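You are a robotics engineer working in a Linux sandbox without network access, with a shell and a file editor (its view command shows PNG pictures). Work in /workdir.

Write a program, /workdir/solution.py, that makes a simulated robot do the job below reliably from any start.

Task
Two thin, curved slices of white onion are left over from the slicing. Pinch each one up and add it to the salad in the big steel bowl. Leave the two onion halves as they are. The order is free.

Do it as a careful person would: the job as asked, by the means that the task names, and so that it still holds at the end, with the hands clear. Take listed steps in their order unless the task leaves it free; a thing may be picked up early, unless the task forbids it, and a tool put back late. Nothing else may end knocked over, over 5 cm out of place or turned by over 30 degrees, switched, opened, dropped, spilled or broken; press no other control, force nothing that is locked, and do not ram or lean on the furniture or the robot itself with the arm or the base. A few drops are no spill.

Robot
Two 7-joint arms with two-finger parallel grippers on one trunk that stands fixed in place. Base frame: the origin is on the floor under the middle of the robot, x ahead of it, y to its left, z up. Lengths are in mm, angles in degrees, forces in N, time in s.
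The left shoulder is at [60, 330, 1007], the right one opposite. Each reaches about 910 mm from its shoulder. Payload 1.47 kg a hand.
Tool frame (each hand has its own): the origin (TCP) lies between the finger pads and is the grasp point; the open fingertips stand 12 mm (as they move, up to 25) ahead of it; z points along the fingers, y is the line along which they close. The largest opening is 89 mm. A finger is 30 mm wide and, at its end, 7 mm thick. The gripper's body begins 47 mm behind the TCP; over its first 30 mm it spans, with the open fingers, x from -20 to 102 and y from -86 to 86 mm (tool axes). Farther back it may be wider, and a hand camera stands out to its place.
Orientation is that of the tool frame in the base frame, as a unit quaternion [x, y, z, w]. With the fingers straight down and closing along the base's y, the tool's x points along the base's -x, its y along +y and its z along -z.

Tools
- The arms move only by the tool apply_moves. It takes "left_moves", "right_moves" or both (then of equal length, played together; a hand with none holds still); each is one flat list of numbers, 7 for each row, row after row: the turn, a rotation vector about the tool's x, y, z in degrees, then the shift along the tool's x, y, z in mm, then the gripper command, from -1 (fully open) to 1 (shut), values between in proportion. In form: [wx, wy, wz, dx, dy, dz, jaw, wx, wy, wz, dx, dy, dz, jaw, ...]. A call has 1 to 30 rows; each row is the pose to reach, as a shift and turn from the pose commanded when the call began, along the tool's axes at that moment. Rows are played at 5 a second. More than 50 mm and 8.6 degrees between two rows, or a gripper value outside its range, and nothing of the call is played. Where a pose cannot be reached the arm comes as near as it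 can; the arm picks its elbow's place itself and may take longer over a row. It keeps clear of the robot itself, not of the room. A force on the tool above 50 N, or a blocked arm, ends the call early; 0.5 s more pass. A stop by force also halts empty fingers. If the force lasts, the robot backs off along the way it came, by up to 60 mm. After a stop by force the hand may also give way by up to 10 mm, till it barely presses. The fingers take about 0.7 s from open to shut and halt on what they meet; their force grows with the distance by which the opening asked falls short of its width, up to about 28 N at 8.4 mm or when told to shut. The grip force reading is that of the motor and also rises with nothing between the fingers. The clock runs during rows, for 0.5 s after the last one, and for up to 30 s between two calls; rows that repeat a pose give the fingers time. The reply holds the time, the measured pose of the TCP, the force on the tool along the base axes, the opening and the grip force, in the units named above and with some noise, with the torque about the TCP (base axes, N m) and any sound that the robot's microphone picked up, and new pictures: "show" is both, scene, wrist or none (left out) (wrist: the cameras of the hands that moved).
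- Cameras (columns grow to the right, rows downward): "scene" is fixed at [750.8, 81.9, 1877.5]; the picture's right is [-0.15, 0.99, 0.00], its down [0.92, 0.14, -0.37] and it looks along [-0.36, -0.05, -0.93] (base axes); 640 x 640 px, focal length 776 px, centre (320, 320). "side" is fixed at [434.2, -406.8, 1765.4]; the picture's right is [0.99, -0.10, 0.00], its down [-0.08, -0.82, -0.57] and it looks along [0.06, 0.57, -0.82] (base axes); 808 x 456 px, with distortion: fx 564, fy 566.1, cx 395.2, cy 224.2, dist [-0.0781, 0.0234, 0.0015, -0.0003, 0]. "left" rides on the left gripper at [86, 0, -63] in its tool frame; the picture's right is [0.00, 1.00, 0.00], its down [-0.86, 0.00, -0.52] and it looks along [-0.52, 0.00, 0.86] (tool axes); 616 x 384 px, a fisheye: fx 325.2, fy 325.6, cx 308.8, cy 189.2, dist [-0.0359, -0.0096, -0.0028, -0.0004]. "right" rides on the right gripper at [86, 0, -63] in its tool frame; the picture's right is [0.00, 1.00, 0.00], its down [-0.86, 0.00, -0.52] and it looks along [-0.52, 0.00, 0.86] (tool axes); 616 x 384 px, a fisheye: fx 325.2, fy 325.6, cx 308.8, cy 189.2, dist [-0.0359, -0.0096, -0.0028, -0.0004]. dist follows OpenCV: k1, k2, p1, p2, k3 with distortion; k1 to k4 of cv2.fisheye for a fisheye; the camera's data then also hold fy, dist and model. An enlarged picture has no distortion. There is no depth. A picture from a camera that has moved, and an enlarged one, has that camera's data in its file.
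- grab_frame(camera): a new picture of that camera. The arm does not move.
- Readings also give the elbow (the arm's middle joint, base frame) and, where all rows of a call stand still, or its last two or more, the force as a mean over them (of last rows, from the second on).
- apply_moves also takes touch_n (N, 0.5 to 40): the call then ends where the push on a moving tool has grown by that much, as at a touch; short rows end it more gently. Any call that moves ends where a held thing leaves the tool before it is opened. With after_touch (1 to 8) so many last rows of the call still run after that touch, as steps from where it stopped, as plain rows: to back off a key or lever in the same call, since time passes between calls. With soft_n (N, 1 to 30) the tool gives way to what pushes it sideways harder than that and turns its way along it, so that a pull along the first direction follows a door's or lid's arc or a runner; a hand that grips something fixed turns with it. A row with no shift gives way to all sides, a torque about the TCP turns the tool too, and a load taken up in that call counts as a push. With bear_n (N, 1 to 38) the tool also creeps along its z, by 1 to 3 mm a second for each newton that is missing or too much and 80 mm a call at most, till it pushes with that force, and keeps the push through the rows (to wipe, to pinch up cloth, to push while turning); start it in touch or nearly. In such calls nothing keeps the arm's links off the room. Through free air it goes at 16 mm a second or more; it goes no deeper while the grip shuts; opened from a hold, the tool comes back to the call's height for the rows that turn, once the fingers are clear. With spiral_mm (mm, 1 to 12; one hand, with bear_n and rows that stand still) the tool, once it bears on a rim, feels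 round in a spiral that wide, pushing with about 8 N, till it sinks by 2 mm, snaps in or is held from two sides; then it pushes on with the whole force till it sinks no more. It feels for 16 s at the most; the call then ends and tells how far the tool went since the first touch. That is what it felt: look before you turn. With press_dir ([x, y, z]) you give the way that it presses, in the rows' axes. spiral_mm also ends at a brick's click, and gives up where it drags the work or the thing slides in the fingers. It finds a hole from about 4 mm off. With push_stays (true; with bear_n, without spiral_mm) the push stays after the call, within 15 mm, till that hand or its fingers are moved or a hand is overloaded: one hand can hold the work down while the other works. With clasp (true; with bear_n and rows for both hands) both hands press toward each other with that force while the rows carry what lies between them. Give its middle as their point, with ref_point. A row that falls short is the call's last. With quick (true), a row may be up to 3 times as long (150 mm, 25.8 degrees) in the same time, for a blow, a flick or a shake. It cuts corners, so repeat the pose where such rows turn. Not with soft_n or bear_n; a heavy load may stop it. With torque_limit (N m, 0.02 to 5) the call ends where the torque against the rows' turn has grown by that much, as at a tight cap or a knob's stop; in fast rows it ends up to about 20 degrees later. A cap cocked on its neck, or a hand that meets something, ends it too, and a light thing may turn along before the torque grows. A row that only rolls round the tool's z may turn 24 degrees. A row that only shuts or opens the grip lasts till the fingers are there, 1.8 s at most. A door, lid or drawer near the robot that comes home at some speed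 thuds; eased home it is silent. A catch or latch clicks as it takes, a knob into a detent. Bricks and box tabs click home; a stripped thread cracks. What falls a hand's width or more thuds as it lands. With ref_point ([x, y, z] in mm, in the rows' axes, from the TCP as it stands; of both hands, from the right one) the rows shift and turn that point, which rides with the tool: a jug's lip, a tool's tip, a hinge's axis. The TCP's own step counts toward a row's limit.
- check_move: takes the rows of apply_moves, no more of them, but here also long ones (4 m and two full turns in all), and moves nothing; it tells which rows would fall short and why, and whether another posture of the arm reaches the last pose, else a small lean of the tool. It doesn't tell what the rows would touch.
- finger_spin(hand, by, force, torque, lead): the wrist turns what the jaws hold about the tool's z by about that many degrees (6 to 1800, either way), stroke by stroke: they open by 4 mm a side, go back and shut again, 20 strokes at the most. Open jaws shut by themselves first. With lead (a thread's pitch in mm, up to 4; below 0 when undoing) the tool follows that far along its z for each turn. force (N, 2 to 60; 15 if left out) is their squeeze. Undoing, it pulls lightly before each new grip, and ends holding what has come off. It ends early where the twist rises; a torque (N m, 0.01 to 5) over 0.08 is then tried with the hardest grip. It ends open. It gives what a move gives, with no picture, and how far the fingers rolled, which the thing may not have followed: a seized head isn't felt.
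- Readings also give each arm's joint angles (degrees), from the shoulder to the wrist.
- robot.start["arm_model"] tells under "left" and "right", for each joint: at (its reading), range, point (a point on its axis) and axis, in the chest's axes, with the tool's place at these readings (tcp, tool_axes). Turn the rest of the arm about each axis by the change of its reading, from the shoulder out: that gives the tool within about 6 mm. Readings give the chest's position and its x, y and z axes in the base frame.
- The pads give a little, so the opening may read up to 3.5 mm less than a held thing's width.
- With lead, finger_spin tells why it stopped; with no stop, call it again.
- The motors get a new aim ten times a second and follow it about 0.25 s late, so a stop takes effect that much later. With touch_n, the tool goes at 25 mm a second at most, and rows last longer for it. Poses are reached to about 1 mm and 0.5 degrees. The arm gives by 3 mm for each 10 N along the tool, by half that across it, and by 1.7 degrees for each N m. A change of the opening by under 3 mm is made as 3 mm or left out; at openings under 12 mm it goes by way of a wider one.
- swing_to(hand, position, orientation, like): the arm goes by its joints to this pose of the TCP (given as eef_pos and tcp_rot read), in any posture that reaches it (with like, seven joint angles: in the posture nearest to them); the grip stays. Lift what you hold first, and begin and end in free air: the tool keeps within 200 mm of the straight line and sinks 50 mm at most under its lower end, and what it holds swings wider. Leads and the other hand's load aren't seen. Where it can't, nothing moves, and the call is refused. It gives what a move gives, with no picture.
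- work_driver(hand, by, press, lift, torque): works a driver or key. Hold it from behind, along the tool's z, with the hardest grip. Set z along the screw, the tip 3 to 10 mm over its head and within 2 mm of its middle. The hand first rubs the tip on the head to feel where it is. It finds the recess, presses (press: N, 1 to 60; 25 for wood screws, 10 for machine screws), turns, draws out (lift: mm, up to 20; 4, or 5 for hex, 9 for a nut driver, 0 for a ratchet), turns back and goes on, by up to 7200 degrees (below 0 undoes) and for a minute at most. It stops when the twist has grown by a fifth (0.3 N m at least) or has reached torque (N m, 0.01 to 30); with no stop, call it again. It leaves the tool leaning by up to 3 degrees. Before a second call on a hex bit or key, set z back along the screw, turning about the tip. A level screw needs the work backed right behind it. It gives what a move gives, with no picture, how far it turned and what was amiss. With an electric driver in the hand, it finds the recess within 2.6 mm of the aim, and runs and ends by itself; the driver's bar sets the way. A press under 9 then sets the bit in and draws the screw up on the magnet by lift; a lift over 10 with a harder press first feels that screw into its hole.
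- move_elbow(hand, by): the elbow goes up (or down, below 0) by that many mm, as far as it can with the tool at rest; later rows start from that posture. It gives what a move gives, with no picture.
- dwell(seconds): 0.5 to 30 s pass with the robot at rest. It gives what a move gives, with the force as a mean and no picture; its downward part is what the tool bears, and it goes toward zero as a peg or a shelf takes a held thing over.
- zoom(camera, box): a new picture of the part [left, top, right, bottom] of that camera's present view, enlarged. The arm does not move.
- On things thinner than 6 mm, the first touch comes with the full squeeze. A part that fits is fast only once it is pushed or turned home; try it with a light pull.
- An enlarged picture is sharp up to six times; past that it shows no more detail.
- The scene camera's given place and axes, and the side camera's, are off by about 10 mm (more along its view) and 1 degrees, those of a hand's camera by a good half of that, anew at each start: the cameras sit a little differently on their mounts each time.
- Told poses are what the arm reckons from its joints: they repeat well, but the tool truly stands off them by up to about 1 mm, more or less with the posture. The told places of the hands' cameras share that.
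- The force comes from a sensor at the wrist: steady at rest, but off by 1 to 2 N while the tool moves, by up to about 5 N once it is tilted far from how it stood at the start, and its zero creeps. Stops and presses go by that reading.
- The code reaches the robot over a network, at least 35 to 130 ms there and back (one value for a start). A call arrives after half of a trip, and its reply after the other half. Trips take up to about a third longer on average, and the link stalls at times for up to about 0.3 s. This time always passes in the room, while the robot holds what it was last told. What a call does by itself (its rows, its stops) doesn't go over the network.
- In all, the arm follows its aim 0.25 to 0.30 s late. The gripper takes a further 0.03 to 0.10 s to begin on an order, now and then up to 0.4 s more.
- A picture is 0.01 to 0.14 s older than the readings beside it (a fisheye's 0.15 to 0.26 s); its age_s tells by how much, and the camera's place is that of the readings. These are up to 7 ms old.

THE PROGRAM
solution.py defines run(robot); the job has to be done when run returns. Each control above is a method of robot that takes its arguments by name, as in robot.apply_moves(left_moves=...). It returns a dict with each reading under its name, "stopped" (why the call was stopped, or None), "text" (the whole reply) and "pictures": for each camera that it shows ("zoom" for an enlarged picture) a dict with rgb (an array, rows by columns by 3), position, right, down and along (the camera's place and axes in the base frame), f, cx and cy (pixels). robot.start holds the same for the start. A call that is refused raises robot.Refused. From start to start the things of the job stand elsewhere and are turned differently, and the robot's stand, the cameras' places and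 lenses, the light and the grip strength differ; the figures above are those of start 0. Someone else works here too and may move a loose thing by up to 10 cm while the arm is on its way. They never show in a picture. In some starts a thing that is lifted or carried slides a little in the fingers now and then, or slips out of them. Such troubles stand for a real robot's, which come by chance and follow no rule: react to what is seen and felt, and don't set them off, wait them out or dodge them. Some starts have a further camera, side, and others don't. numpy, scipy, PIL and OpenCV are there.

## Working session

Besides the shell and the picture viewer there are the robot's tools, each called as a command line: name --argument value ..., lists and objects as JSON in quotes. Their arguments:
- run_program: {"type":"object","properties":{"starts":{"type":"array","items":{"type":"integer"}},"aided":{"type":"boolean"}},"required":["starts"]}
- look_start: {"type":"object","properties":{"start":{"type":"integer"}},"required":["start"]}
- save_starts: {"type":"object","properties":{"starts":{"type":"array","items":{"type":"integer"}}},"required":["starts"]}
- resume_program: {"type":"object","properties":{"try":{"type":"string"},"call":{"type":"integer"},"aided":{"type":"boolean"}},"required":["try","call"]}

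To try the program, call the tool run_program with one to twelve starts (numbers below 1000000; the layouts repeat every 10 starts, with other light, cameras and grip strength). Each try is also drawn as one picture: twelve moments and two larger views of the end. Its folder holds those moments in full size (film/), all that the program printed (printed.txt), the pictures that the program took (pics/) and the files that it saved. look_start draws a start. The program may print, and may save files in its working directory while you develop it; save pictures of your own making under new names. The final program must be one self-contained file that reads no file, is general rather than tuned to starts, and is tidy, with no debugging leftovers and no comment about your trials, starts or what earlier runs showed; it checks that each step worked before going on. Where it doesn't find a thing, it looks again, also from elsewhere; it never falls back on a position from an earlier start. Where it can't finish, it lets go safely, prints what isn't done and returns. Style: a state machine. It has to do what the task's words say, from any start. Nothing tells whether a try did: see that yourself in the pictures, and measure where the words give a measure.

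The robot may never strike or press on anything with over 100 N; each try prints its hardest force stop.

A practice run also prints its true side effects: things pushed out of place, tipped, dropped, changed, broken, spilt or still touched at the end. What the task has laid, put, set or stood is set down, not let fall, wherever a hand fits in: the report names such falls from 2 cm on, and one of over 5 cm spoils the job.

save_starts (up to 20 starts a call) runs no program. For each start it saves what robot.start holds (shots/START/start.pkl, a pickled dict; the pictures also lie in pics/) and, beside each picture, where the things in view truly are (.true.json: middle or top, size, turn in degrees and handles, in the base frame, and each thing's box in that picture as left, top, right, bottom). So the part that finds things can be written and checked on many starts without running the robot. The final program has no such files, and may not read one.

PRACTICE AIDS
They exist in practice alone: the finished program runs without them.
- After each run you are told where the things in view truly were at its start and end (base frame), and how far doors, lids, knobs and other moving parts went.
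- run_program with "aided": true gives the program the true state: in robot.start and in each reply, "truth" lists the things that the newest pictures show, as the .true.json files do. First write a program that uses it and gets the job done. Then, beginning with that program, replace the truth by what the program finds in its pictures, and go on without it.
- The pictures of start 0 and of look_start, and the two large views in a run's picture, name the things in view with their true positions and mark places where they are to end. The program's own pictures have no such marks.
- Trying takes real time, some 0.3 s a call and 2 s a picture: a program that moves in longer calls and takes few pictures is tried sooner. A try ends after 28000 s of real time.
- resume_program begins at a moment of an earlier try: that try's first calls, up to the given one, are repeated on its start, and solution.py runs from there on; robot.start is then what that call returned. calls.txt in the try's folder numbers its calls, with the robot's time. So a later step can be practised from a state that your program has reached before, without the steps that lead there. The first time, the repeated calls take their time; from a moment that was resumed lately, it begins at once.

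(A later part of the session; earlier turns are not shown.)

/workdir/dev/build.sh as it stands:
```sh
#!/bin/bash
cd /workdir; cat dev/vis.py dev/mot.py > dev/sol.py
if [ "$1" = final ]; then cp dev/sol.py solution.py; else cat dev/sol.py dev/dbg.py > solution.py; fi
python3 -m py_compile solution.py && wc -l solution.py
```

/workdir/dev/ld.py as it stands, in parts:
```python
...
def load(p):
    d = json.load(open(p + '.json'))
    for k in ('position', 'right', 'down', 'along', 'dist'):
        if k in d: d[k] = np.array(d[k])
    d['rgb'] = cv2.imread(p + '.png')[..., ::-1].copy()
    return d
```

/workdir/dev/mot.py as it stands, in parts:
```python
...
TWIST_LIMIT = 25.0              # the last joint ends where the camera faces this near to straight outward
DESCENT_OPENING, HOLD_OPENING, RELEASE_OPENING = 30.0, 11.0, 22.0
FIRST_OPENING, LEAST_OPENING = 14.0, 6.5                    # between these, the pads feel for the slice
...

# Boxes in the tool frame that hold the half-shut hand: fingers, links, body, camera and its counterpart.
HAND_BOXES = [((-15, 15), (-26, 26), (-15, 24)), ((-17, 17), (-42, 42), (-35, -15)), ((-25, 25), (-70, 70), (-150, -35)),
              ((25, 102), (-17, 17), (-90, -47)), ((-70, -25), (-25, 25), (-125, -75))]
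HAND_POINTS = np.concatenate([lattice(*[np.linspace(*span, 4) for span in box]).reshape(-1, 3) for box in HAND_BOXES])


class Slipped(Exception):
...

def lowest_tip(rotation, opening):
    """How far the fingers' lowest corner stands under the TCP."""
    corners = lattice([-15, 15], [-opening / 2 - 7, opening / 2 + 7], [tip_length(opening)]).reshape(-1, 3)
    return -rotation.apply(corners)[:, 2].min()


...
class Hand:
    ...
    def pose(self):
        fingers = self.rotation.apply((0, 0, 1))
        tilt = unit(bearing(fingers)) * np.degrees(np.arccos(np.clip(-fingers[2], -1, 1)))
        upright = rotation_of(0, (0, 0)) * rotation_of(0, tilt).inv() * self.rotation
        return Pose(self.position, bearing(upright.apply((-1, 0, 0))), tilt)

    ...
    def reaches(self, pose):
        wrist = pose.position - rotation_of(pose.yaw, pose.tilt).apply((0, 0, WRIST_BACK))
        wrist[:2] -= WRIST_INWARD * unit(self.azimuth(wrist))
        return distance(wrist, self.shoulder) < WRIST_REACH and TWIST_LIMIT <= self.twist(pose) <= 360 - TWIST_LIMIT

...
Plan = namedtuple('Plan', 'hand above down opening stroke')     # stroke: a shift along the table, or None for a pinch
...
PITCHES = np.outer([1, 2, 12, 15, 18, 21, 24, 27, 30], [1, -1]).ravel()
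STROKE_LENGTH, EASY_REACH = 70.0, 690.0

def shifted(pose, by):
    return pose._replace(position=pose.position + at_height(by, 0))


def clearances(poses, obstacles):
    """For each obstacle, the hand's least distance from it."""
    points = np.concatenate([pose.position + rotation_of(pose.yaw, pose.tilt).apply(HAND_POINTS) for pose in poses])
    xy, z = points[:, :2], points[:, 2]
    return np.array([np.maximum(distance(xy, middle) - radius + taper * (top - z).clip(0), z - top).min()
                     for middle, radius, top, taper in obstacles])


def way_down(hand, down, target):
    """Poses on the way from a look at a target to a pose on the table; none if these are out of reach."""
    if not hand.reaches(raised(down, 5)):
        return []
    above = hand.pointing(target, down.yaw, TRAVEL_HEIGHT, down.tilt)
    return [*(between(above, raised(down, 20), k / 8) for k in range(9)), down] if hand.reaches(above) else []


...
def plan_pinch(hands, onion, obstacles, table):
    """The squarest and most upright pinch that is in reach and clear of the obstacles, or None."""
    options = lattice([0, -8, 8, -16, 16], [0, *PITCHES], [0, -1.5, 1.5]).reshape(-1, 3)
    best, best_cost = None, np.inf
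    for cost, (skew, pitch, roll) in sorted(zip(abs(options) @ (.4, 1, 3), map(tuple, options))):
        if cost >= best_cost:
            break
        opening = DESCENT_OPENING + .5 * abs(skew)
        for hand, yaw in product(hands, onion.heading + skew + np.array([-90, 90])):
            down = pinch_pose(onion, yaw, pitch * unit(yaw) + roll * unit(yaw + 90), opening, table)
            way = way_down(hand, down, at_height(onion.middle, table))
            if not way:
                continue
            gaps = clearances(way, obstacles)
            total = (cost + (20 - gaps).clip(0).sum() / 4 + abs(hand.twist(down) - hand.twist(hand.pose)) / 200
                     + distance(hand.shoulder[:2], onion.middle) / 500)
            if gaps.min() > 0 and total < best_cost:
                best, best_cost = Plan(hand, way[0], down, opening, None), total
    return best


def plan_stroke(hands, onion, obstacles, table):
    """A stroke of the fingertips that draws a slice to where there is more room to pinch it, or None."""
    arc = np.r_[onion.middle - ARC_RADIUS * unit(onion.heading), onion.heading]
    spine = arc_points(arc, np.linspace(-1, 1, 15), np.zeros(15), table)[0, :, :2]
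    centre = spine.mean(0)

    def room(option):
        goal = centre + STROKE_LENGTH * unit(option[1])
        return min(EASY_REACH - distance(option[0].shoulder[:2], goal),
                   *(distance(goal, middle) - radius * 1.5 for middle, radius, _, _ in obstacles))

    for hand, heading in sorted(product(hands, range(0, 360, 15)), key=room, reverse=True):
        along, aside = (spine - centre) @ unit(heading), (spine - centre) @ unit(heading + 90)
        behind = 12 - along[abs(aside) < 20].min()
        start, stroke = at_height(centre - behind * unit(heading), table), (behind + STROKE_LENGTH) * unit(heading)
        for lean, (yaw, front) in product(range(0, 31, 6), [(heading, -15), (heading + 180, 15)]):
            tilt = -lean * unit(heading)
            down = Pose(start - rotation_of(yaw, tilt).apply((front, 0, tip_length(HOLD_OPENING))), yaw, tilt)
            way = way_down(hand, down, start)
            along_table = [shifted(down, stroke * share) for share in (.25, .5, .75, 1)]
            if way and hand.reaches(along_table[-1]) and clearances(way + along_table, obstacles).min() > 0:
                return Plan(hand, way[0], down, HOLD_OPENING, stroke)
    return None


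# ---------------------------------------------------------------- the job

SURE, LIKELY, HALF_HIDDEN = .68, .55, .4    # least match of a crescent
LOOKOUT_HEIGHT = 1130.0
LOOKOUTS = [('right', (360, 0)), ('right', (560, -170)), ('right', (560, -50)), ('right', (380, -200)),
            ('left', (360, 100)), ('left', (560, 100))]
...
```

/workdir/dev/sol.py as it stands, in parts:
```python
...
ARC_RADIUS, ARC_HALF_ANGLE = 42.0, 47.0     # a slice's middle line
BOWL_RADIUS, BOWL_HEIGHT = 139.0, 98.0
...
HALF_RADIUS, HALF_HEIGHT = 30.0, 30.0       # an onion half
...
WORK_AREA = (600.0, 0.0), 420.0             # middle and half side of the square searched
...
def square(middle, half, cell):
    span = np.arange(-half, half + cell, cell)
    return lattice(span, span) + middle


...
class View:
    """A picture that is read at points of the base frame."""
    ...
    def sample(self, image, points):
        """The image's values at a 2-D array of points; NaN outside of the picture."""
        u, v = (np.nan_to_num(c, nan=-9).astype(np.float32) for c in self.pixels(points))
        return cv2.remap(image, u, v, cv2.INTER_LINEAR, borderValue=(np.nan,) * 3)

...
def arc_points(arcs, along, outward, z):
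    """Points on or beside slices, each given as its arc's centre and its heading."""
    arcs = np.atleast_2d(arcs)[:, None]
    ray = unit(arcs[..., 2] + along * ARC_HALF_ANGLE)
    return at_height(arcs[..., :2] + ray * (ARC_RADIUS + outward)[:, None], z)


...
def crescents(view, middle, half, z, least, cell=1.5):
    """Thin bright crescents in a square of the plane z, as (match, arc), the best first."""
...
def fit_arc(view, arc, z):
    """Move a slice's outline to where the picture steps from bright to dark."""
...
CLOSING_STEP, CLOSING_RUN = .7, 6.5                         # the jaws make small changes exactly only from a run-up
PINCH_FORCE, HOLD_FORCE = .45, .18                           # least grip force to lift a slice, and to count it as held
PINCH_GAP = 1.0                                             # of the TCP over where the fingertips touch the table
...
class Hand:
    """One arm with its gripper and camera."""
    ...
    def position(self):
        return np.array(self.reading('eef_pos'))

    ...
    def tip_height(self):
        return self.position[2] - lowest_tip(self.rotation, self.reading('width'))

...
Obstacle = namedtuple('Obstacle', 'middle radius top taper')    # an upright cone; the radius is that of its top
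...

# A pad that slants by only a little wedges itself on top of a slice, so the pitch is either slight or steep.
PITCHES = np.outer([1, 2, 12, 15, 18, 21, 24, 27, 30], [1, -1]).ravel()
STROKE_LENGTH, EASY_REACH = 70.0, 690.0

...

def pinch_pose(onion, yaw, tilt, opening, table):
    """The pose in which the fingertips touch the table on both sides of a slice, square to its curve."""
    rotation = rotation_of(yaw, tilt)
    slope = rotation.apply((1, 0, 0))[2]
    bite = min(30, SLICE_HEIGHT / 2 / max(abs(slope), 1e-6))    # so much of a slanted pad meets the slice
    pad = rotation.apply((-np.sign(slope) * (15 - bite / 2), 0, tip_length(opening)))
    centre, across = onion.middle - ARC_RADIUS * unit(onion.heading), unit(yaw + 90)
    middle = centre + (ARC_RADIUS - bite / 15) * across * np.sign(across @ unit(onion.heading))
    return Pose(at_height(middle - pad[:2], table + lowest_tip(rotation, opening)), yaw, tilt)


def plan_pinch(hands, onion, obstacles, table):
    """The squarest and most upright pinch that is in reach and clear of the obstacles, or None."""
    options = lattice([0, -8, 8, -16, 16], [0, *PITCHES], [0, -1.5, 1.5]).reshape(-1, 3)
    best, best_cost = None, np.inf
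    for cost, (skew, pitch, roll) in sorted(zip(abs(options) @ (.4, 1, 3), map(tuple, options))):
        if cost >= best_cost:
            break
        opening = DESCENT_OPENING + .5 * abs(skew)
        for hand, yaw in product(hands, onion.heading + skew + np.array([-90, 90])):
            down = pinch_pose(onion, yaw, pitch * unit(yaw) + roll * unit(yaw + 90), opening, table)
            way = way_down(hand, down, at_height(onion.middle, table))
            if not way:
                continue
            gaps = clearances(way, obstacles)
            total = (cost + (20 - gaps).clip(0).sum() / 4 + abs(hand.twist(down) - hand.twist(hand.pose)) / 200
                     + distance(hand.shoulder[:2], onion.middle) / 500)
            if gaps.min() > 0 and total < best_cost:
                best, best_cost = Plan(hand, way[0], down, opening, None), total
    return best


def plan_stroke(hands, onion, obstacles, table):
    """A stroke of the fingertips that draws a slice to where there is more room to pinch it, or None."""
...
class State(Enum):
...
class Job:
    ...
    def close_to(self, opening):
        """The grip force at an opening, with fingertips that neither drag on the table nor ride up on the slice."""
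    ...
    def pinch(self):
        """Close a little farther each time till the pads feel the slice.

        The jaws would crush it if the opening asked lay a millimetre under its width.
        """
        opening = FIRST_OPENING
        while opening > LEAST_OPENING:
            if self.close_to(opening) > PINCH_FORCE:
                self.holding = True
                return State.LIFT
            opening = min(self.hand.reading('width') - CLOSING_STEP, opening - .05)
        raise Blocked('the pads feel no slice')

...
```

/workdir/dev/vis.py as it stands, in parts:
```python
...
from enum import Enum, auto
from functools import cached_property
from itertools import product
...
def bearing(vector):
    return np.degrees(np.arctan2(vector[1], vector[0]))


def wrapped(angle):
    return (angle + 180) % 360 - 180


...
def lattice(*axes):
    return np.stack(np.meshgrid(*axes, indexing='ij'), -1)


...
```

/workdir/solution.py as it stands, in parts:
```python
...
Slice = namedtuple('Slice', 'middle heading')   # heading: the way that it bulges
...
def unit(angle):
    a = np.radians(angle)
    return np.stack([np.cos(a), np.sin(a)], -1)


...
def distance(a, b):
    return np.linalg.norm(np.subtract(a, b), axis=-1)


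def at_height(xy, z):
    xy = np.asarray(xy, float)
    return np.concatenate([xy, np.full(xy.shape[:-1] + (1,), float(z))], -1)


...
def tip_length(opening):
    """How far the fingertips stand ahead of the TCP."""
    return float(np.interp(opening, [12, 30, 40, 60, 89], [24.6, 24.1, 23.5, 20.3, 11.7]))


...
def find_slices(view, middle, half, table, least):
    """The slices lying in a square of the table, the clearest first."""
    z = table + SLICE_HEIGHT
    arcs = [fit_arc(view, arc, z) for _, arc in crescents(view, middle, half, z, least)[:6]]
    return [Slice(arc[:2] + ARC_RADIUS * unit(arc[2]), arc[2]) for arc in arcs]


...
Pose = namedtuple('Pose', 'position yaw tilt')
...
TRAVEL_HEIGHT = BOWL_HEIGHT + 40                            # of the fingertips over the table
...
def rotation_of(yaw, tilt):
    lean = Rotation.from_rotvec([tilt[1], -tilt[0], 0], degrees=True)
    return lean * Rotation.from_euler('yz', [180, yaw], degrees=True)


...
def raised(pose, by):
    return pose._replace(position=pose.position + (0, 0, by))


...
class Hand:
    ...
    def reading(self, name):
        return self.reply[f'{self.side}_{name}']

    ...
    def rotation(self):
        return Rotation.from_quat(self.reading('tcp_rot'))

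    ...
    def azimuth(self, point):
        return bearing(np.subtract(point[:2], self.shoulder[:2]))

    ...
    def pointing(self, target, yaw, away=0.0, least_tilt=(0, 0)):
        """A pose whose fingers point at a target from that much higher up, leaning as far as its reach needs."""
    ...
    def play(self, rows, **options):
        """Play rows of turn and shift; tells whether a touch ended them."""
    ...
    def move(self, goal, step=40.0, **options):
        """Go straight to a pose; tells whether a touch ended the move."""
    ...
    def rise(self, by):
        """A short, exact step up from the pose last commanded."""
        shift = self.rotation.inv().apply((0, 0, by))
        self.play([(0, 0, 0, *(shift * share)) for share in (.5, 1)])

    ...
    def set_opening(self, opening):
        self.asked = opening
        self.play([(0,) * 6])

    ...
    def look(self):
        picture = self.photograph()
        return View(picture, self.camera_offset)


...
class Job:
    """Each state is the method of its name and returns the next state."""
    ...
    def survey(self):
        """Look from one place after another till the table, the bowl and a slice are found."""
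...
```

```bash
cd /workdir; cat > dev/e13.py <<'E'

def run(robot):
    import pickle
    J = Job(robot)
    J.survey()
    H = J.hands['right']
    def truth(p):
        r = robot.grab_frame(camera='right')
        ts = r['truth']; ts = ts['things'] if isinstance(ts, dict) else ts
        t = min((t for t in ts if t['name'] == 'slice of onion'), key=lambda t: distance(t['centre'][:2], p))
        return t['centre'], t['yaw'], t['tilt'], t['size']
    try:
        for onion, (lean, off, dirs, bear) in zip(J.waiting, CASES[int(abs(J.bowl[1] - 170) > 25)]):
          for dr in dirs:
            u = H.azimuth(onion.middle) + off
            yaw = u + 180 if 90 < (off + 180) % 360 < 270 else u
            tilt = lean * unit(u)
            H.asked = 89
            H.move(H.pointing(at_height(onion.middle, J.table), yaw, TRAVEL_HEIGHT, tilt))
            onion = min(find_slices(H.look(), onion.middle, 100, J.table, .55), key=lambda o: distance(o.middle, onion.middle))
            t0 = truth(onion.middle)
            R = rotation_of(yaw, tilt)
            front = -15 * np.sign(R.apply((1, 0, 0))[2])
            down = Pose(at_height(onion.middle + 1.5 * unit(u), J.table + 4) - R.apply((front, 0, tip_length(2))), yaw, tilt)
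            H.asked = 3
            H.move(raised(down, 20), step=20)
            H.move(raised(down, 7), step=5, touch_n=3); f0 = H.reading('force')
            hit = H.move(raised(down, -12), step=.7, touch_n=2.2)
            z = H.tip_height; f1 = H.reading('force')
            back = H.rotation.inv()
            rows = [(0, 0, 0, *back.apply(at_height(60 * k / 15 * unit(u + dr), 0))) for k in range(1, 16)]
            H.play(rows + rows[-1:] * 2, bear_n=bear, press_dir=[float(v) for v in back.apply((0, 0, -1))])
            f2 = H.reading('force'); z2 = H.tip_height
            H.rise(15); H.set_opening(89)
            onion = Slice(onion.middle + 60 * unit(u + dr), 0)
            H.move(H.pointing(at_height(onion.middle, J.table), yaw, TRAVEL_HEIGHT, tilt))
            t1 = truth(onion.middle)
            print('lean', lean, 'dir', dr, 'bear', bear, 'hit', hit, f'z {z:.1f} {z2:.1f}', f0, f1, f2, 'want', 60 * unit(u + dr), 'got', np.subtract(t1[0], t0[0]), 'turn', t1[1] - t0[1], t1[2:], 'at', t1[0])
    finally:
        open('log.txt', 'w').write('\n'.join(_LOG)); pickle.dump(_V, open('views.pkl', 'wb'))
CASES = [[(20, 0, [180, 180, 0, 0], 2.5), (20, 0, [-90, 90], 1.5)], [(12, 0, [180, -90, 90], 3), (28, 0, [180, 180, 0], 2)]]
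E
dev/build.sh; cat dev/e13.py >> solution.py
```

```text
967 solution.py
```

run_program --starts '[0,5]' --aided true

```text
start 0: the program ran to its end; ended at 124 s after 74 calls; force stops 0; side effects: none; picture: runs/028_start0/film.png
truly, at the start (base frame, mm): slice of onion middle [686.0, -123.0, 883.0], turned 59.0 degrees; big steel salad bowl middle [490.0, 170.0, 929.0], turned -90.0 degrees; slice of onion middle [686.0, -30.0, 883.0], turned -32.0 degrees; slice of tomato middle [415.0, 174.0, 921.0], turned -80.0 degrees; slice of tomato middle [424.0, 175.0, 916.0], turned -90.0 degrees; strip of chilli middle [415.0, 124.0, 918.0], turned -78.0 degrees; slice of tomato middle [437.0, 92.0, 926.0], turned -90.0 degrees; pinch of chopped herbs middle [413.0, 160.0, 917.0], turned -88.0 degrees; slice of tomato middle [459.0, 197.0, 919.0], turned -89.0 degrees; slice of tomato middle [445.0, 169.0, 910.0], turned -90.0 degrees; slice of tomato middle [443.0, 118.0, 914.0], turned -92.0 degrees; pinch of chopped herbs middle [423.0, 206.0, 915.0], turned -91.0 degrees; slice of tomato middle [465.0, 129.0, 917.0], turned -91.0 degrees; slice of tomato middle [456.0, 207.0, 911.0], turned -89.0 degrees; pinch of chopped herbs middle [434.0, 126.0, 903.0], turned -90.0 degrees; strip of chilli middle [477.0, 219.0, 916.0], turned -74.0 degrees
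truly, at the end (base frame, mm): slice of onion middle [701.0, -122.0, 883.0], turned 58.0 degrees; big steel salad bowl middle [490.0, 170.0, 929.0], turned -90.0 degrees; slice of onion middle [667.0, -33.0, 883.0], turned -37.0 degrees; pale blue saucer middle [696.0, -238.0, 891.0], turned -94.0 degrees; half onion middle [792.0, -107.0, 895.0], turned -91.0 degrees; half onion middle [786.0, -16.0, 895.0], turned -91.0 degrees; red cutting mat middle [791.0, -6.0, 881.0], turned -93.0 degrees; strip of chilli middle [833.0, -218.0, 896.0], turned -88.0 degrees; flake of onion skin middle [622.0, 73.0, 881.0], turned -105.0 degrees; strip of chilli middle [840.0, -221.0, 895.0], turned -89.0 degrees; lilac dish of chilli strips middle [834.0, -228.0, 890.0], turned -90.0 degrees; scrap of coriander leaf middle [691.0, 80.0, 883.0], turned -91.0 degrees; strip of chilli middle [857.0, -233.0, 901.0], turned -90.0 degrees; strip of chilli middle [857.0, -237.0, 899.0], turned -91.0 degrees; top drawer middle [589.0, -115.0, 764.0], slid to 0.0 (shut 0.0, open 475.0); crumb of minced pork middle [502.0, 88.0, 914.0], turned -87.0 degrees
truly, parts that move: top drawer slides from 0 (shut) to 475 (open) mm: 0 at the start, 0 to 0 on the way, 0 at the end
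lean 20 dir 180 bear 2.5 hit True z 884.7 880.7 [0.1, 0.1, 0.1] [0.3, 0.1, 0.5] [0.9, 1.5, 2.8] want [-54.1 -26. ] got [-26. -11.   0.] turn 0.0 (0, [57.0, 34.0, 4.0]) at [660.0, -41.0, 883.0]
lean 20 dir 180 bear 2.5 hit True z 884.7 879.4 [0.2, 0.1, -0.1] [-0.3, 0.4, 1.4] [1.3, 0.3, 3.9] want [-54.1 -25.9] got [-27. -10.   0.] turn 3.0 (0, [57.0, 34.0, 4.0]) at [633.0, -51.0, 883.0]
lean 20 dir 0 bear 2.5 hit True z 884.2 880.9 [0.0, 0.4, 0.0] [-0.2, 0.1, 0.9] [-0.5, 0.5, 3.8] want [54.  26.1] got [23. 11.  0.] turn -7.0 (0, [57.0, 34.0, 4.0]) at [656.0, -40.0, 883.0]
lean 20 dir 0 bear 2.5 hit True z 884.8 881.0 [0.0, 0.3, 0.1] [-0.1, 0.1, 0.3] [0.0, 0.1, 0.4] want [54.  26.2] got [11.  7.  0.] turn -1.0 (0, [57.0, 34.0, 4.0]) at [667.0, -33.0, 883.0]
lean 20 dir -90 bear 1.5 hit True z 884.6 884.8 [0.1, 0.2, 0.0] [0.1, 0.2, 1.1] [0.1, 0.5, 0.9] want [ 17.9 -57.3] got [ 15. -49.   0.] turn 0.0 (0, [53.0, 36.0, 4.0]) at [710.0, -162.0, 883.0]
lean 20 dir 90 bear 1.5 hit True z 884.7 882.6 [0.1, 0.3, 0.0] [-0.1, 0.1, 0.9] [0.1, 0.2, -0.1] want [-13.3  58.5] got [-9. 40.  0.] turn 0.0 (0, [53.0, 36.0, 4.0]) at [701.0, -122.0, 883.0]

start 5: the program crashed; ended at 51 s after 29 calls; force stops 0; side effects: none; picture: runs/028_start5/film.png
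truly, at the start (base frame, mm): slice of onion middle [690.0, -150.0, 883.0], turned -90.0 degrees; big steel salad bowl middle [485.0, 113.0, 929.0], turned 89.0 degrees; slice of onion middle [677.0, -41.0, 883.0], turned 106.0 degrees; strip of chilli middle [454.0, 139.0, 922.0], turned 90.0 degrees; slice of tomato middle [427.0, 124.0, 911.0], turned 89.0 degrees; slice of tomato middle [456.0, 126.0, 916.0], turned 90.0 degrees; slice of tomato middle [430.0, 76.0, 912.0], turned 89.0 degrees; strip of chilli middle [466.0, 94.0, 917.0], turned 100.0 degrees; strip of chilli middle [464.0, 85.0, 917.0], turned 90.0 degrees; strip of chilli middle [456.0, 68.0, 917.0], turned 82.0 degrees; strip of chilli middle [464.0, 59.0, 919.0], turned 98.0 degrees; strip of chilli middle [448.0, 50.0, 916.0], turned 97.0 degrees; strip of chilli middle [453.0, 45.0, 917.0], turned 94.0 degrees; pinch of chopped herbs middle [419.0, 106.0, 903.0], turned 89.0 degrees; slice of tomato middle [484.0, 97.0, 918.0], turned 91.0 degrees; slice of tomato middle [464.0, 78.0, 912.0], turned 90.0 degrees
truly, at the end (base frame, mm): slice of onion middle [695.0, -160.0, 883.0], turned -89.0 degrees; big steel salad bowl middle [485.0, 113.0, 929.0], turned 89.0 degrees; slice of onion middle [641.0, -91.0, 883.0], turned 106.0 degrees; half onion middle [780.0, -82.0, 895.0], turned -89.0 degrees; red cutting mat middle [783.0, -72.0, 881.0], turned -91.0 degrees; half onion middle [789.0, -173.0, 895.0], turned -89.0 degrees; scrap of coriander leaf middle [681.0, 9.0, 883.0], turned -89.0 degrees; scrap of coriander leaf middle [780.0, -39.0, 882.0], turned -89.0 degrees; flake of onion skin middle [630.0, 23.0, 881.0], turned -90.0 degrees; scrap of coriander leaf middle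 [789.0, -19.0, 883.0], turned -89.0 degrees; bit of coriander stalk middle [731.0, 31.0, 882.0], turned -89.0 degrees; pale blue saucer middle [708.0, -279.0, 891.0], turned -97.0 degrees; scrap of coriander leaf middle [715.0, 42.0, 883.0], turned -89.0 degrees; scrap of coriander leaf middle [755.0, 31.0, 883.0], turned -89.0 degrees; scrap of coriander leaf middle [786.0, 14.0, 883.0], turned -89.0 degrees; top drawer middle [589.0, -165.0, 764.0], slid to 0.0 (shut 0.0, open 475.0)
truly, parts that move: top drawer slides from 0 (shut) to 475 (open) mm: 0 at the start, 0 to 0 on the way, 0 at the end
lean 12 dir 180 bear 3 hit True z 885.5 885.3 [0.0, 0.1, -0.2] [-0.2, 0.0, 0.9] [0.5, 0.3, 3.5] want [-54.6 -24.8] got [-45. -22.   0.] turn 0.0 (0, [57.0, 34.0, 4.0]) at [632.0, -63.0, 883.0]
Traceback (most recent call last):
  File "solution.py", line 1001, in run
    H.rise(15); H.set_opening(89)
    ~~~~~~^^^^
  File "solution.py", line 447, in rise
    self.play([(0, 0, 0, *(shift * share)) for share in (.5, 1)])
    ~~~~~~~~~^^^^^^^^^^^^^^^^^^^^^^^^^^^^^^^^^^^^^^^^^^^^^^^^^^^^
  File "solution.py", line 921, in p2
    try: return play(self, rows, **o)
                ~~~~^^^^^^^^^^^^^^^^^
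  File "solution.py", line 409, in play
    raise Slipped(stopped)
<run_path>.Slipped: stopped in row 2 (right hand): the held thing left the tool; the commanded pose is now the measured one
```

```bash
cd /workdir; dev/build.sh; cat > dev/mc.py <<'E'
import sys,pickle,time,collections,numpy as np
sys.path.insert(0,'/workdir/dev')
from sol import *
import sol
LAY=[((490,170),[(776,-24),(784,-115)],[(686,-123),(686,-30)]),((467,176),[(772,-27),(795,-120)],[(690,-100),(690,-20)]),
((402,73),[(717,-120),(741,-219)],[(649,-218),(644,-92)]),((440,70),[(717,-117),(738,-213)],[(611,-217),(661,-86)]),((440,70),[(714,-120),(738,-219)],[(619,-209),(623,-74)]),
((485,113),[(765,-72),(789,-168)],[(690,-150),(677,-41)]),((523,53),[(813,-123),(843,-222)],[(721,-236),(749,-72)]),((459,115),[(762,-72),(789,-168)],[(658,-163),(693,-30)]),
((471,2),[(768,-72),(792,-165)],[(690,-150),(702,-27)]),((490,120),[(762,-69),(789,-165)],[(667,-146),(714,-58)])]
class R: start=pickle.load(open('/workdir/shots/0/start.pkl','rb'))
hands=[Hand(R,s) for s in('left','right')]
def cases(n,lo,hi,seed=0):
    g=np.random.default_rng(seed)
    while n:
        b,hs,ss=LAY[g.integers(10)]
        p=ss[g.integers(2)]+g.uniform(lo,hi)*unit(g.uniform(0,360)); h=g.uniform(0,360)
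        arc=np.r_[p-ARC_RADIUS*unit(h),h]; sp=arc_points(arc,np.linspace(-1,1,9),np.zeros(9),0)[0,:,:2]
        if distance(sp,b).min()<150 or min(distance(sp,x).min() for x in hs)<40: continue
        n-=1
        yield Slice(p,h),np.array(b,float),[np.array(x,float) for x in hs]
def obst(b,hs): return [Obstacle(b,BOWL_RADIUS+12,881+BOWL_HEIGHT+12,.4),*(Obstacle(h,HALF_RADIUS+4,881+HALF_HEIGHT+4,0) for h in hs)]
if __name__=='__main__':
  for lo,hi in((0,30),(50,100)):
    c=collections.Counter(); t=time.time()
    for o,b,hs in cases(150,lo,hi):
        p=plan_pinch(hands,o,obst(b,hs),881)
        lean=None if p is None else np.linalg.norm(p.down.tilt)
        if p is not None and lean<4: c['upright']+=1; continue
        s=plan_stroke(hands,o,obst(b,hs),881)
        c[('steep' if p else 'nopinch','stroke' if s else 'nostroke')]+=1
        if not s: print('  ',o.middle.round(),round(o.heading),'bowl',distance(o.middle,b).round(),'half',min(distance(o.middle,x) for x in hs).round(),'sh',distance(o.middle,hands[1].shoulder[:2]).round(),lean)
    print(lo,hi,dict(c),time.time()-t)
E
timeout 560 python3 dev/mc.py
```

```text
967 solution.py
   [719. -34.] 27 bowl 276.0 half 55.0 sh 722.0 12.0
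0 30 {('steep', 'stroke'): 18, 'upright': 129, ('nopinch', 'stroke'): 2, ('steep', 'nostroke'): 1} 3.7263972759246826
   [716. -71.] 339 bowl 256.0 half 52.0 sh 705.0 None
   [809. -89.] 166 bowl 381.0 half 51.0 sh 786.0 None
   [ 791. -251.] 202 bowl 405.0 half 60.0 sh 735.0 21.000000000000004
   [ 782. -124.] 296 bowl 336.0 half 42.0 sh 751.0 None
   [707.  -9.] 358 bowl 194.0 half 156.0 sh 722.0 None
   [660. -64.] 152 bowl 180.0 half 164.0 sh 657.0 None
   [635.  -7.] 27 bowl 191.0 half 146.0 sh 659.0 12.0
   [754. -21.] 256 bowl 300.0 half 52.0 sh 759.0 None
   [750. -64.] 31 bowl 371.0 half 43.0 sh 739.0 None
   [ 620. -108.] 221 bowl 186.0 half 152.0 sh 603.0 12.0
   [720. -82.] 350 bowl 306.0 half 46.0 sh 705.0 None
   [716. -84.] 5 bowl 305.0 half 48.0 sh 700.0 None
   [823. -72.] 279 bowl 325.0 half 52.0 sh 806.0 None
   [821. -30.] 209 bowl 309.0 half 93.0 sh 818.0 None
   [ 751. -145.] 175 bowl 302.0 half 65.0 sh 716.0 12.093386622447824
   [752. -10.] 270 bowl 292.0 half 60.0 sh 763.0 18.0
   [ 703. -244.] 72 bowl 437.0 half 45.0 sh 649.0 12.000000000000002
50 100 {'upright': 107, ('nopinch', 'nostroke'): 11, ('steep', 'nostroke'): 6, ('steep', 'stroke'): 18, ('nopinch', 'stroke'): 8} 11.628217935562134
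```

```bash
cd /workdir; cp dev/mot.py dev/mot_v3.py; python3 - <<'E'
import re
s=open('dev/mot.py').read()

s=s.replace('''# Boxes in the tool frame that hold the half-shut hand: fingers, links, body, camera and its counterpart.
HAND_BOXES = [((-15, 15), (-26, 26), (-15, 24)), ((-17, 17), (-42, 42), (-35, -15)), ((-25, 25), (-70, 70), (-150, -35)),
              ((25, 102), (-17, 17), (-90, -47)), ((-70, -25), (-25, 25), (-125, -75))]
HAND_POINTS = np.concatenate([lattice(*[np.linspace(*span, 4) for span in box]).reshape(-1, 3) for box in HAND_BOXES])

''','')
s=s.replace('''def lowest_tip(rotation, opening):
    """How far the fingers' lowest corner stands under the TCP."""
    corners = lattice([-15, 15], [-opening / 2 - 7, opening / 2 + 7], [tip_length(opening)]).reshape(-1, 3)
    return -rotation.apply(corners)[:, 2].min()
''','''def tip_corners(rotation, opening):
    """The outer corners of the fingertips, from the TCP along the base's axes."""
    return rotation.apply(lattice([-15, 15], [-opening / 2 - 7, opening / 2 + 7], [tip_length(opening)]).reshape(-1, 3))


def lowest_tip(rotation, opening):
    return -tip_corners(rotation, opening)[:, 2].min()
''')
s=s.replace('''def clearances(poses, obstacles):
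    """For each obstacle, the hand's least distance from it."""
    points = np.concatenate([pose.position + rotation_of(pose.yaw, pose.tilt).apply(HAND_POINTS) for pose in poses])
''','''@cache
def hand_points(opening):
    """Points of the tool frame that fill the fingers, their links, the body, the camera and its counterpart."""
    fingers = opening / 2 + 11
    boxes = [((-15, 15), (-fingers, fingers), (-15, 24)), ((-17, 17), (-42, 42), (-35, -15)),
             ((-25, 25), (-70, 70), (-150, -35)), ((25, 102), (-17, 17), (-90, -47)), ((-70, -25), (-25, 25), (-125, -75))]
    return np.concatenate([lattice(*[np.linspace(*span, 4) for span in box]).reshape(-1, 3) for box in boxes])


def clearances(poses, opening, obstacles):
    """For each obstacle, the hand's least distance from it."""
    points = np.concatenate([p.position + rotation_of(p.yaw, p.tilt).apply(hand_points(opening)) for p in poses])
''')
s=s.replace("gaps = clearances(way, obstacles)","gaps = clearances(way, opening, obstacles)")
a=s.index('def plan_stroke'); b=s.index('# ---------------------------------------------------------------- the job')
s=s[:a]+'''def plan_stroke(hands, onion, obstacles, table):
    """A stroke of the shut fingertips that draws a slice to where there is more room to pinch it, or None."""
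    arc = np.r_[onion.middle - ARC_RADIUS * unit(onion.heading), onion.heading]
    spine = arc_points(arc, np.linspace(-1, 1, 15), np.zeros(15), table)[0, :, :2]
    centre = spine.mean(0)

    def cost(option):
        hand, heading, slant, lean = option
        goal = centre + STROKE_LENGTH * unit(heading)
        room = [EASY_REACH - distance(hand.shoulder[:2], goal),
                *(distance(goal, middle) - 1.4 * radius - 18 for middle, radius, _, _ in obstacles)]
        return np.sum(np.subtract(20, room).clip(0)) + abs(slant) / 3 + lean / 10

    options = product(hands, range(0, 360, 15), range(-90, 91, 30), range(0, 31, 10))
    for (hand, heading, slant, lean), quarter in product(sorted(options, key=cost), range(0, 360, 90)):
        yaw, tilt, way_of = heading + slant + quarter, -lean * unit(heading + slant), unit(heading)
        corners = tip_corners(rotation_of(yaw, tilt), SHUT_OPENING)
        edge = corners[corners[:, 2] < corners[:, 2].min() + 1].mean(0)
        beside = abs((spine - centre) @ unit(heading + 90)) < 22
        behind = 10 - ((spine[beside] - centre) @ way_of).min() + ((corners - edge)[:, :2] @ way_of).max()
        start, stroke = at_height(centre - behind * way_of, table), (STROKE_LENGTH + 15) * way_of
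        down = Pose(start - edge, yaw, tilt)
        way = way_down(hand, down, start)
        along = [shifted(down, stroke * share) for share in (.25, .5, .75, 1)]
        if way and hand.reaches(along[-1]) and clearances(way + along, SHUT_OPENING, obstacles).min() > 0:
            return Plan(hand, way[0], down, SHUT_OPENING, stroke)
    return None


'''+s[b:]
s=s.replace("DESCENT_OPENING, HOLD_OPENING, RELEASE_OPENING = 30.0, 11.0, 22.0","DESCENT_OPENING, HOLD_OPENING, RELEASE_OPENING, SHUT_OPENING = 30.0, 11.0, 22.0, 4.0")
s=s.replace("STROKE_LENGTH, EASY_REACH = 70.0, 690.0","STROKE_LENGTH, EASY_REACH = 45.0, 690.0")
open('dev/mot.py','w').write(s)
v=open('dev/vis.py').read()
v=v.replace("from functools import cached_property","from functools import cache, cached_property")
open('dev/vis.py','w').write(v)
E
dev/build.sh; cat > dev/mc2.py <<'E'
from mc import *
sol.PITCHES=np.array([1,-1,2,-2])
for lo,hi in((0,30),(50,100)):
    c=collections.Counter(); t=time.time(); sl=collections.Counter()
    for o,b,hs in cases(150,lo,hi):
        o0=o; tr=[]
        for k in range(6):
            if plan_pinch(hands,o,obst(b,hs),881): c[k]+=1; break
            s=plan_stroke(hands,o,obst(b,hs),881)
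            if not s: c['none']+=1; tr.append(None); break
            h=bearing(s.stroke); lean=np.linalg.norm(s.down.tilt); slant=abs(wrapped(bearing(-s.down.tilt)-h)) if lean else 0
            sl[(round(slant),round(lean))]+=1; tr.append((s.hand.side[0],round(h),round(slant),round(lean)))
            o=Slice(o.middle+42*unit(h), h if abs(wrapped(o.heading-h))<90 else h+180)
        else: c['loop']+=1
        if len(tr)>3 or None in tr: print('  ',o0.middle.round(),round(o0.heading),'bowl',distance(o0.middle,b).round(),'half',min(distance(o0.middle,x) for x in hs).round(),'sh',distance(o0.middle,hands[1].shoulder[:2]).round(),tr)
    print(lo,hi,dict(c),dict(sl),time.time()-t)
E
cd dev; timeout 560 python3 mc2.py
```

```text
978 solution.py
0 30 {1: 18, 0: 130, 2: 2} {(0, 20): 15, (0, 30): 2, (0, 10): 4, (0, 0): 1} 3.6763527393341064
   [809. -89.] 166 bowl 381.0 half 51.0 sh 786.0 [None]
   [ 782. -124.] 296 bowl 336.0 half 42.0 sh 751.0 [None]
   [707.  -9.] 358 bowl 194.0 half 156.0 sh 722.0 [None]
   [750. -64.] 31 bowl 371.0 half 43.0 sh 739.0 [None]
   [823. -72.] 279 bowl 325.0 half 52.0 sh 806.0 [None]
50 100 {0: 107, 1: 28, 'none': 5, 2: 8, 3: 2} {(0, 20): 27, (0, 30): 14, (0, 10): 5, (30, 30): 2, (0, 0): 2} 12.54222583770752
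```

```bash
cd /workdir; python3 - <<'E'
s=open('dev/mot.py').read()
a=s.index('def plan_stroke'); b=s.index('# ---------------------------------------------------------------- the job')
s=s[:a]+'''def plan_stroke(hands, onion, obstacles, table):
    """A stroke of the shut fingertips that draws a slice to where there is more room to pinch it, or None."""
    arc = np.r_[onion.middle - ARC_RADIUS * unit(onion.heading), onion.heading]
    spine = arc_points(arc, np.linspace(-1, 1, 15), np.zeros(15), table)[0, :, :2]
    centre = spine.mean(0)

    def lack_of_room(option):
        hand, heading = option
        goal = centre + STROKE_LENGTH * unit(heading)
        room = [EASY_REACH - distance(hand.shoulder[:2], goal),
                *(distance(goal, middle) - 1.4 * radius - 18 for middle, radius, _, _ in obstacles)]
        return np.subtract(20, room).clip(0).sum()

    for hand, heading in sorted(product(hands, range(0, 360, 15)), key=lack_of_room):
        along, aside = (spine - centre) @ unit(heading), (spine - centre) @ unit(heading + 90)
        start = at_height(centre + (along[abs(aside) < 20].min() - 11) * unit(heading), table)
        stroke = (STROKE_LENGTH + 12) * unit(heading)
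        for lean, yaw in product(range(6, 31, 6), heading + np.array([90, -90, 0, 180])):
            tilt = -lean * unit(heading)
            corners = tip_corners(rotation_of(yaw, tilt), SHUT_OPENING)
            down = Pose(start - corners[np.argsort(corners[:, 2])[:2]].mean(0), yaw, tilt)
            way = way_down(hand, down, start)
            on_table = [shifted(down, stroke * share) for share in (.25, .5, .75, 1)]
            if way and hand.reaches(on_table[-1]) and clearances(way + on_table, SHUT_OPENING, obstacles).min() > 0:
                return Plan(hand, way[0], down, SHUT_OPENING, stroke)
    return None


'''+s[b:]
a=s.index('def pinch_pose'); b=s.index('def plan_pinch')
s=s[:a]+'''def pinch_pose(onion, yaw, tilt, opening, table):
    """The pose in which the fingertips touch the table on both sides of a slice, square to its curve."""
    centre, across = onion.middle - ARC_RADIUS * unit(onion.heading), unit(yaw + 90)
    middle = centre + (ARC_RADIUS - 2) * across * np.sign(across @ unit(onion.heading))
    corners = tip_corners(rotation_of(yaw, tilt), opening)
    return Pose(at_height(middle - corners.mean(0)[:2], table - corners[:, 2].min()), yaw, tilt)


'''+s[b:]
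s=s.replace('''# A pad that slants by only a little wedges itself on top of a slice, so the pitch is either slight or steep.
PITCHES = np.outer([1, 2, 12, 15, 18, 21, 24, 27, 30], [1, -1]).ravel()
''','''# A pad that slants by more than this wedges itself on top of a slice.
SKEWS, PITCHES, ROLLS = (0, -8, 8, -16, 16), (0, -1, 1, -2, 2), (0, -1.5, 1.5)
''')
s=s.replace("options = lattice([0, -8, 8, -16, 16], [0, *PITCHES], [0, -1.5, 1.5]).reshape(-1, 3)","options = lattice(SKEWS, PITCHES, ROLLS).reshape(-1, 3)")
s=s.replace('''def lowest_tip(rotation, opening):
    return -tip_corners(rotation, opening)[:, 2].min()


''','')
s=s.replace("return self.position[2] - lowest_tip(self.rotation, self.reading('width'))","return self.position[2] + tip_corners(self.rotation, self.reading('width'))[:, 2].min()")
s=s.replace('''            if self.close_to(opening) > PINCH_FORCE:
                self.holding = True
                return State.LIFT
            opening = min(self.hand.reading('width') - CLOSING_STEP, opening - .05)
''','''            force = self.close_to(opening)
            if force > PINCH_FORCE:
                self.holding = True
                return State.LIFT
            step = CLOSING_STEP / 2 if force > TOUCH_FORCE else CLOSING_STEP
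            opening = min(self.hand.reading('width') - step, opening - .1)
''')
s=s.replace("PINCH_FORCE, HOLD_FORCE = .45, .18                           # least grip force to lift a slice, and to count it as held","HOLD_FORCE, TOUCH_FORCE, PINCH_FORCE = .18, .45, .75          # least grip force to count a slice as held, as met, as pinched")
open('dev/mot.py','w').write(s)
E
dev/build.sh; cd dev; sed -i '/sol.PITCHES/d; s/slant=abs(wrapped(bearing(-s.down.tilt)-h)) if lean else 0/slant=abs(wrapped(s.down.yaw-h))%180/' mc2.py; timeout 560 python3 mc2.py
cat > t16.py <<'E'
import pickle,glob,sys,numpy as np,collections
from sol import *
from mc import LAY
T=collections.defaultdict(list);F=collections.defaultdict(list)
for f in sorted(glob.glob('/workdir/runs/02[57]_start*/views.pkl')):
    s=int(f.split('start')[-1].split('/')[0]); b,hs,ss=LAY[s%10]
    for i,v in enumerate(pickle.load(open(f,'rb'))):
        if v['state'] not in('survey','approach'): continue
        view=View(v['pic'],v['off'])
        for m,arc in crescents(view,*WORK_AREA,885,.45):
            p=arc[:2]+ARC_RADIUS*unit(arc[2])
            sight=(view.origin[:2]-p)/(view.origin[2]-881); off=distance(p+98*sight,b)-139
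            if off<-5: continue
            (T if min(distance(p,x) for x in ss)<20 else F)[v['state']].append((round(float(m),2),s,i,tuple(p.round().astype(int).tolist()),round(off)))
for k in T: print(k,'true',sorted(T[k])[:8],len(T[k])); print(k,'false',sorted(F[k])[::-1][:16],len(F[k]))
E
timeout 500 python3 t16.py
```

```text
972 solution.py
0 30 {1: 18, 0: 130, 2: 2} {(90, 12): 7, (90, 18): 10, (90, 24): 2, (90, 6): 2, (0, 12): 1} 3.189455986022949
   [809. -89.] 166 bowl 381.0 half 51.0 sh 786.0 [None]
   [ 782. -124.] 296 bowl 336.0 half 42.0 sh 751.0 [None]
   [707.  -9.] 358 bowl 194.0 half 156.0 sh 722.0 [None]
   [635.  -7.] 27 bowl 191.0 half 146.0 sh 659.0 [None]
   [750. -64.] 31 bowl 371.0 half 43.0 sh 739.0 [None]
   [823. -72.] 279 bowl 325.0 half 52.0 sh 806.0 [None]
   [821. -30.] 209 bowl 309.0 half 93.0 sh 818.0 [None]
50 100 {0: 107, 1: 27, 'none': 7, 2: 8, 3: 1} {(90, 12): 4, (0, 24): 3, (90, 30): 6, (90, 18): 13, (90, 24): 7, (0, 12): 3, (0, 30): 2, (0, 18): 6, (90, 6): 1, (0, 6): 1} 7.795646905899048
survey true [(0.57, 54, 0, (630, -81), 7), (0.66, 51, 0, (696, -98), 113), (0.66, 52, 0, (636, -216), 104), (0.66, 54, 0, (612, -198), 74), (0.66, 55, 0, (681, -140), 72), (0.67, 1, 0, (682, -16), 62), (0.67, 46, 0, (740, -237), 78), (0.67, 62, 0, (636, -219), 109)] 98
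survey false [(0.79, 39, 17, (660, -104), 89), (0.79, 39, 16, (662, -106), 125), (0.76, 39, 15, (657, -102), 49), (0.72, 60, 0, (656, -32), 52), (0.63, 61, 2, (990, -308), 400), (0.61, 57, 2, (976, -354), 370), (0.61, 52, 14, (940, -406), 418), (0.6, 39, 13, (986, -346), 357), (0.59, 63, 2, (932, -411), 360), (0.59, 62, 1, (942, -410), 424), (0.59, 53, 1, (938, -399), 391), (0.59, 46, 1, (710, 42), -5), (0.58, 63, 1, (930, -405), 385), (0.58, 62, 1, (556, 110), -3), (0.58, 54, 1, (942, -405), 396), (0.58, 54, 0, (788, -358), 226)] 392
approach true [(0.72, 46, 3, (724, -222), 158), (0.77, 54, 3, (612, -200), 121), (0.77, 57, 3, (664, -168), 189), (0.77, 60, 3, (687, -129), 144), (0.79, 48, 3, (684, -135), 108), (0.8, 62, 3, (639, -216), 224), (0.81, 1, 3, (678, -99), 167), (0.81, 1, 10, (682, -93), 191)] 49
approach false [(0.83, 39, 18, (662, -108), 113), (0.6, 63, 11, (296, -216), 112), (0.6, 1, 10, (879, -339), 373), (0.58, 63, 3, (786, -372), 280), (0.58, 59, 3, (332, -210), 148), (0.58, 54, 3, (268, -180), 35), (0.58, 51, 3, (861, -338), 344), (0.57, 62, 10, (285, -218), 115), (0.57, 61, 3, (867, -339), 350), (0.57, 60, 3, (981, -306), 327), (0.57, 55, 10, (882, -388), 340), (0.57, 52, 10, (644, -375), 277), (0.57, 48, 11, (878, -380), 280), (0.57, 1, 3, (880, -342), 354), (0.56, 55, 10, (704, -332), 256), (0.56, 52, 10, (291, -218), 116)] 197
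```

```bash
cd /workdir/dev; grep -h -E 'PLACED|SCEN' ../runs/026*/states.txt; cat > t17.py <<'E'
import pickle,glob,sys,numpy as np,collections
from sol import *
from mc import LAY
out=[]
for f in sorted(glob.glob('/workdir/runs/02[3567]_start*/views.pkl')):
    run=int(f.split('/')[-2][:3]); s=int(f.split('start')[-1].split('/')[0]); b,hs,ss=LAY[s%10]
    for i,v in enumerate(pickle.load(open(f,'rb'))):
        if v['state'] not in('survey','approach'): continue
        if run==26 and i>30: continue
        view=View(v['pic'],v['off'])
        for m,arc in crescents(view,*WORK_AREA,885,.48)[:8]:
            arc=fit_arc(view,arc,885)
            p=arc[:2]+ARC_RADIUS*unit(arc[2])
            sight=(view.origin[:2]-p)/(view.origin[2]-881); off=distance(p+98*sight,b)-139
            if off<-5: continue
            xy=p+square((0,0),50,1)@np.array([unit(arc[2]),unit(arc[2]+90)])
            crop=view.sample(view.smooth,at_height(xy,885)); br=view.sample(view.brightness,at_height(xy,885))
            out.append(dict(run=run,s=s,i=i,m=float(m),p=p,crop=np.nan_to_num(crop).astype(np.uint8),br=br,state=v['state'],near=min(distance(p,x) for x in ss),off=off,dist=distance(view.origin,at_height(p,885))))
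pickle.dump(out,open('/workdir/v/cands.pkl','wb')); print(len(out))
E
timeout 570 python3 t17.py
```

```text
PLACED ('bowl', 170, 0, 90) at [607.5  37.2] -> None
PLACED ('half', 0, 48, 90, 90) at [774.  24.] -> None
SCEN [('bowl', 155, -15, 45), ('half', 0, 48, 90, 90)] -> None
PLACED ('bowl', 160, -30, 90) at [430.7 -83.1] -> None
SCEN [('bowl', 185, 0, 0), ('bowl', 160, -30, 90)] -> None
PLACED ('half', 0, 62, 200, 0) at [ 667.7 -138.2] -> None
SCEN [('bowl', 175, 10, 70), ('half', 0, 62, 200, 0)] -> None
962
```

```bash
cd /workdir/dev; cat > t18.py <<'E'
import pickle,numpy as np,cv2
from sol import *
C=pickle.load(open('/workdir/v/cands.pkl','rb'))
def feat(c):
    br=c['br']
    def S(along,out):
        a=np.radians(along*ARC_HALF_ANGLE); r=ARC_RADIUS+out
        x=r*np.cos(a)-ARC_RADIUS+50; y=r*np.sin(a)+50
        x,y=np.broadcast_arrays(x,y)
        return cv2.remap(br,np.atleast_2d(y).astype(np.float32),np.atleast_2d(x).astype(np.float32),cv2.INTER_LINEAR,borderValue=np.nan)
    al=np.linspace(-.7,.7,15)
    mid=S(al,0*al)[0]
    ins=np.nanmedian(mid)
    sides=[S(al,0*al+o)[0] for o in(-8,8)]
    con=[np.nanmedian(mid-s) for s in sides]
    tips=[np.nanmean(np.nanmax(S(sg*np.linspace(1.15,1.4,5)[:,None],np.linspace(-2,8,9)[None]),1)) for sg in(-1,1)]
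    g=np.nanmedian(np.fmax(*sides))
    return min(con),max(con),[(ins-t)/max(ins-g,.02) for t in tips]
import warnings; warnings.simplefilter('ignore')
for c in C:
    c['f']=feat(c); c['t']=np.nanmin(c['f'][2]) if np.isfinite(c['f'][2]).any() else -1
sel=[c for c in C if (c['near']>25 or c['run']==26) and c['m']>.53]
sel.sort(key=lambda c:-c['m'])
def mont(sel,name):
    ims=[]
    for c in sel:
        im=np.ascontiguousarray(c['crop'][...,::-1]); im=np.vstack([im,np.zeros((13,101,3),np.uint8)])
        cv2.putText(im,f"{c['m']:.2f} {c['f'][0]:.2f} {c['t']:.1f}".replace('0.','.'),(1,111),0,.38,(255,255,255),1); ims.append(im)
    while len(ims)%12: ims.append(0*ims[0])
    cv2.imwrite(name,np.vstack([np.hstack(ims[i:i+12]) for i in range(0,len(ims),12)]))
sel=[c for c in sel if c['m']<.76]
print(len(sel)); mont(sel[::max(1,len(sel)//96)][:108],'/workdir/v/cand.png')
tr=[c for c in C if c['near']<20 and c['m']>.6 and c['run']!=26]
print(np.percentile([c['f'][0] for c in tr],[0,5,50]),np.percentile([c['t'] for c in tr],[0,2,5,50]))
E
python3 t18.py
```

```text
313
[0.27014303 0.44824924 0.8243494 ] [0.14906706 0.19673709 0.2209047  0.97506231]
```

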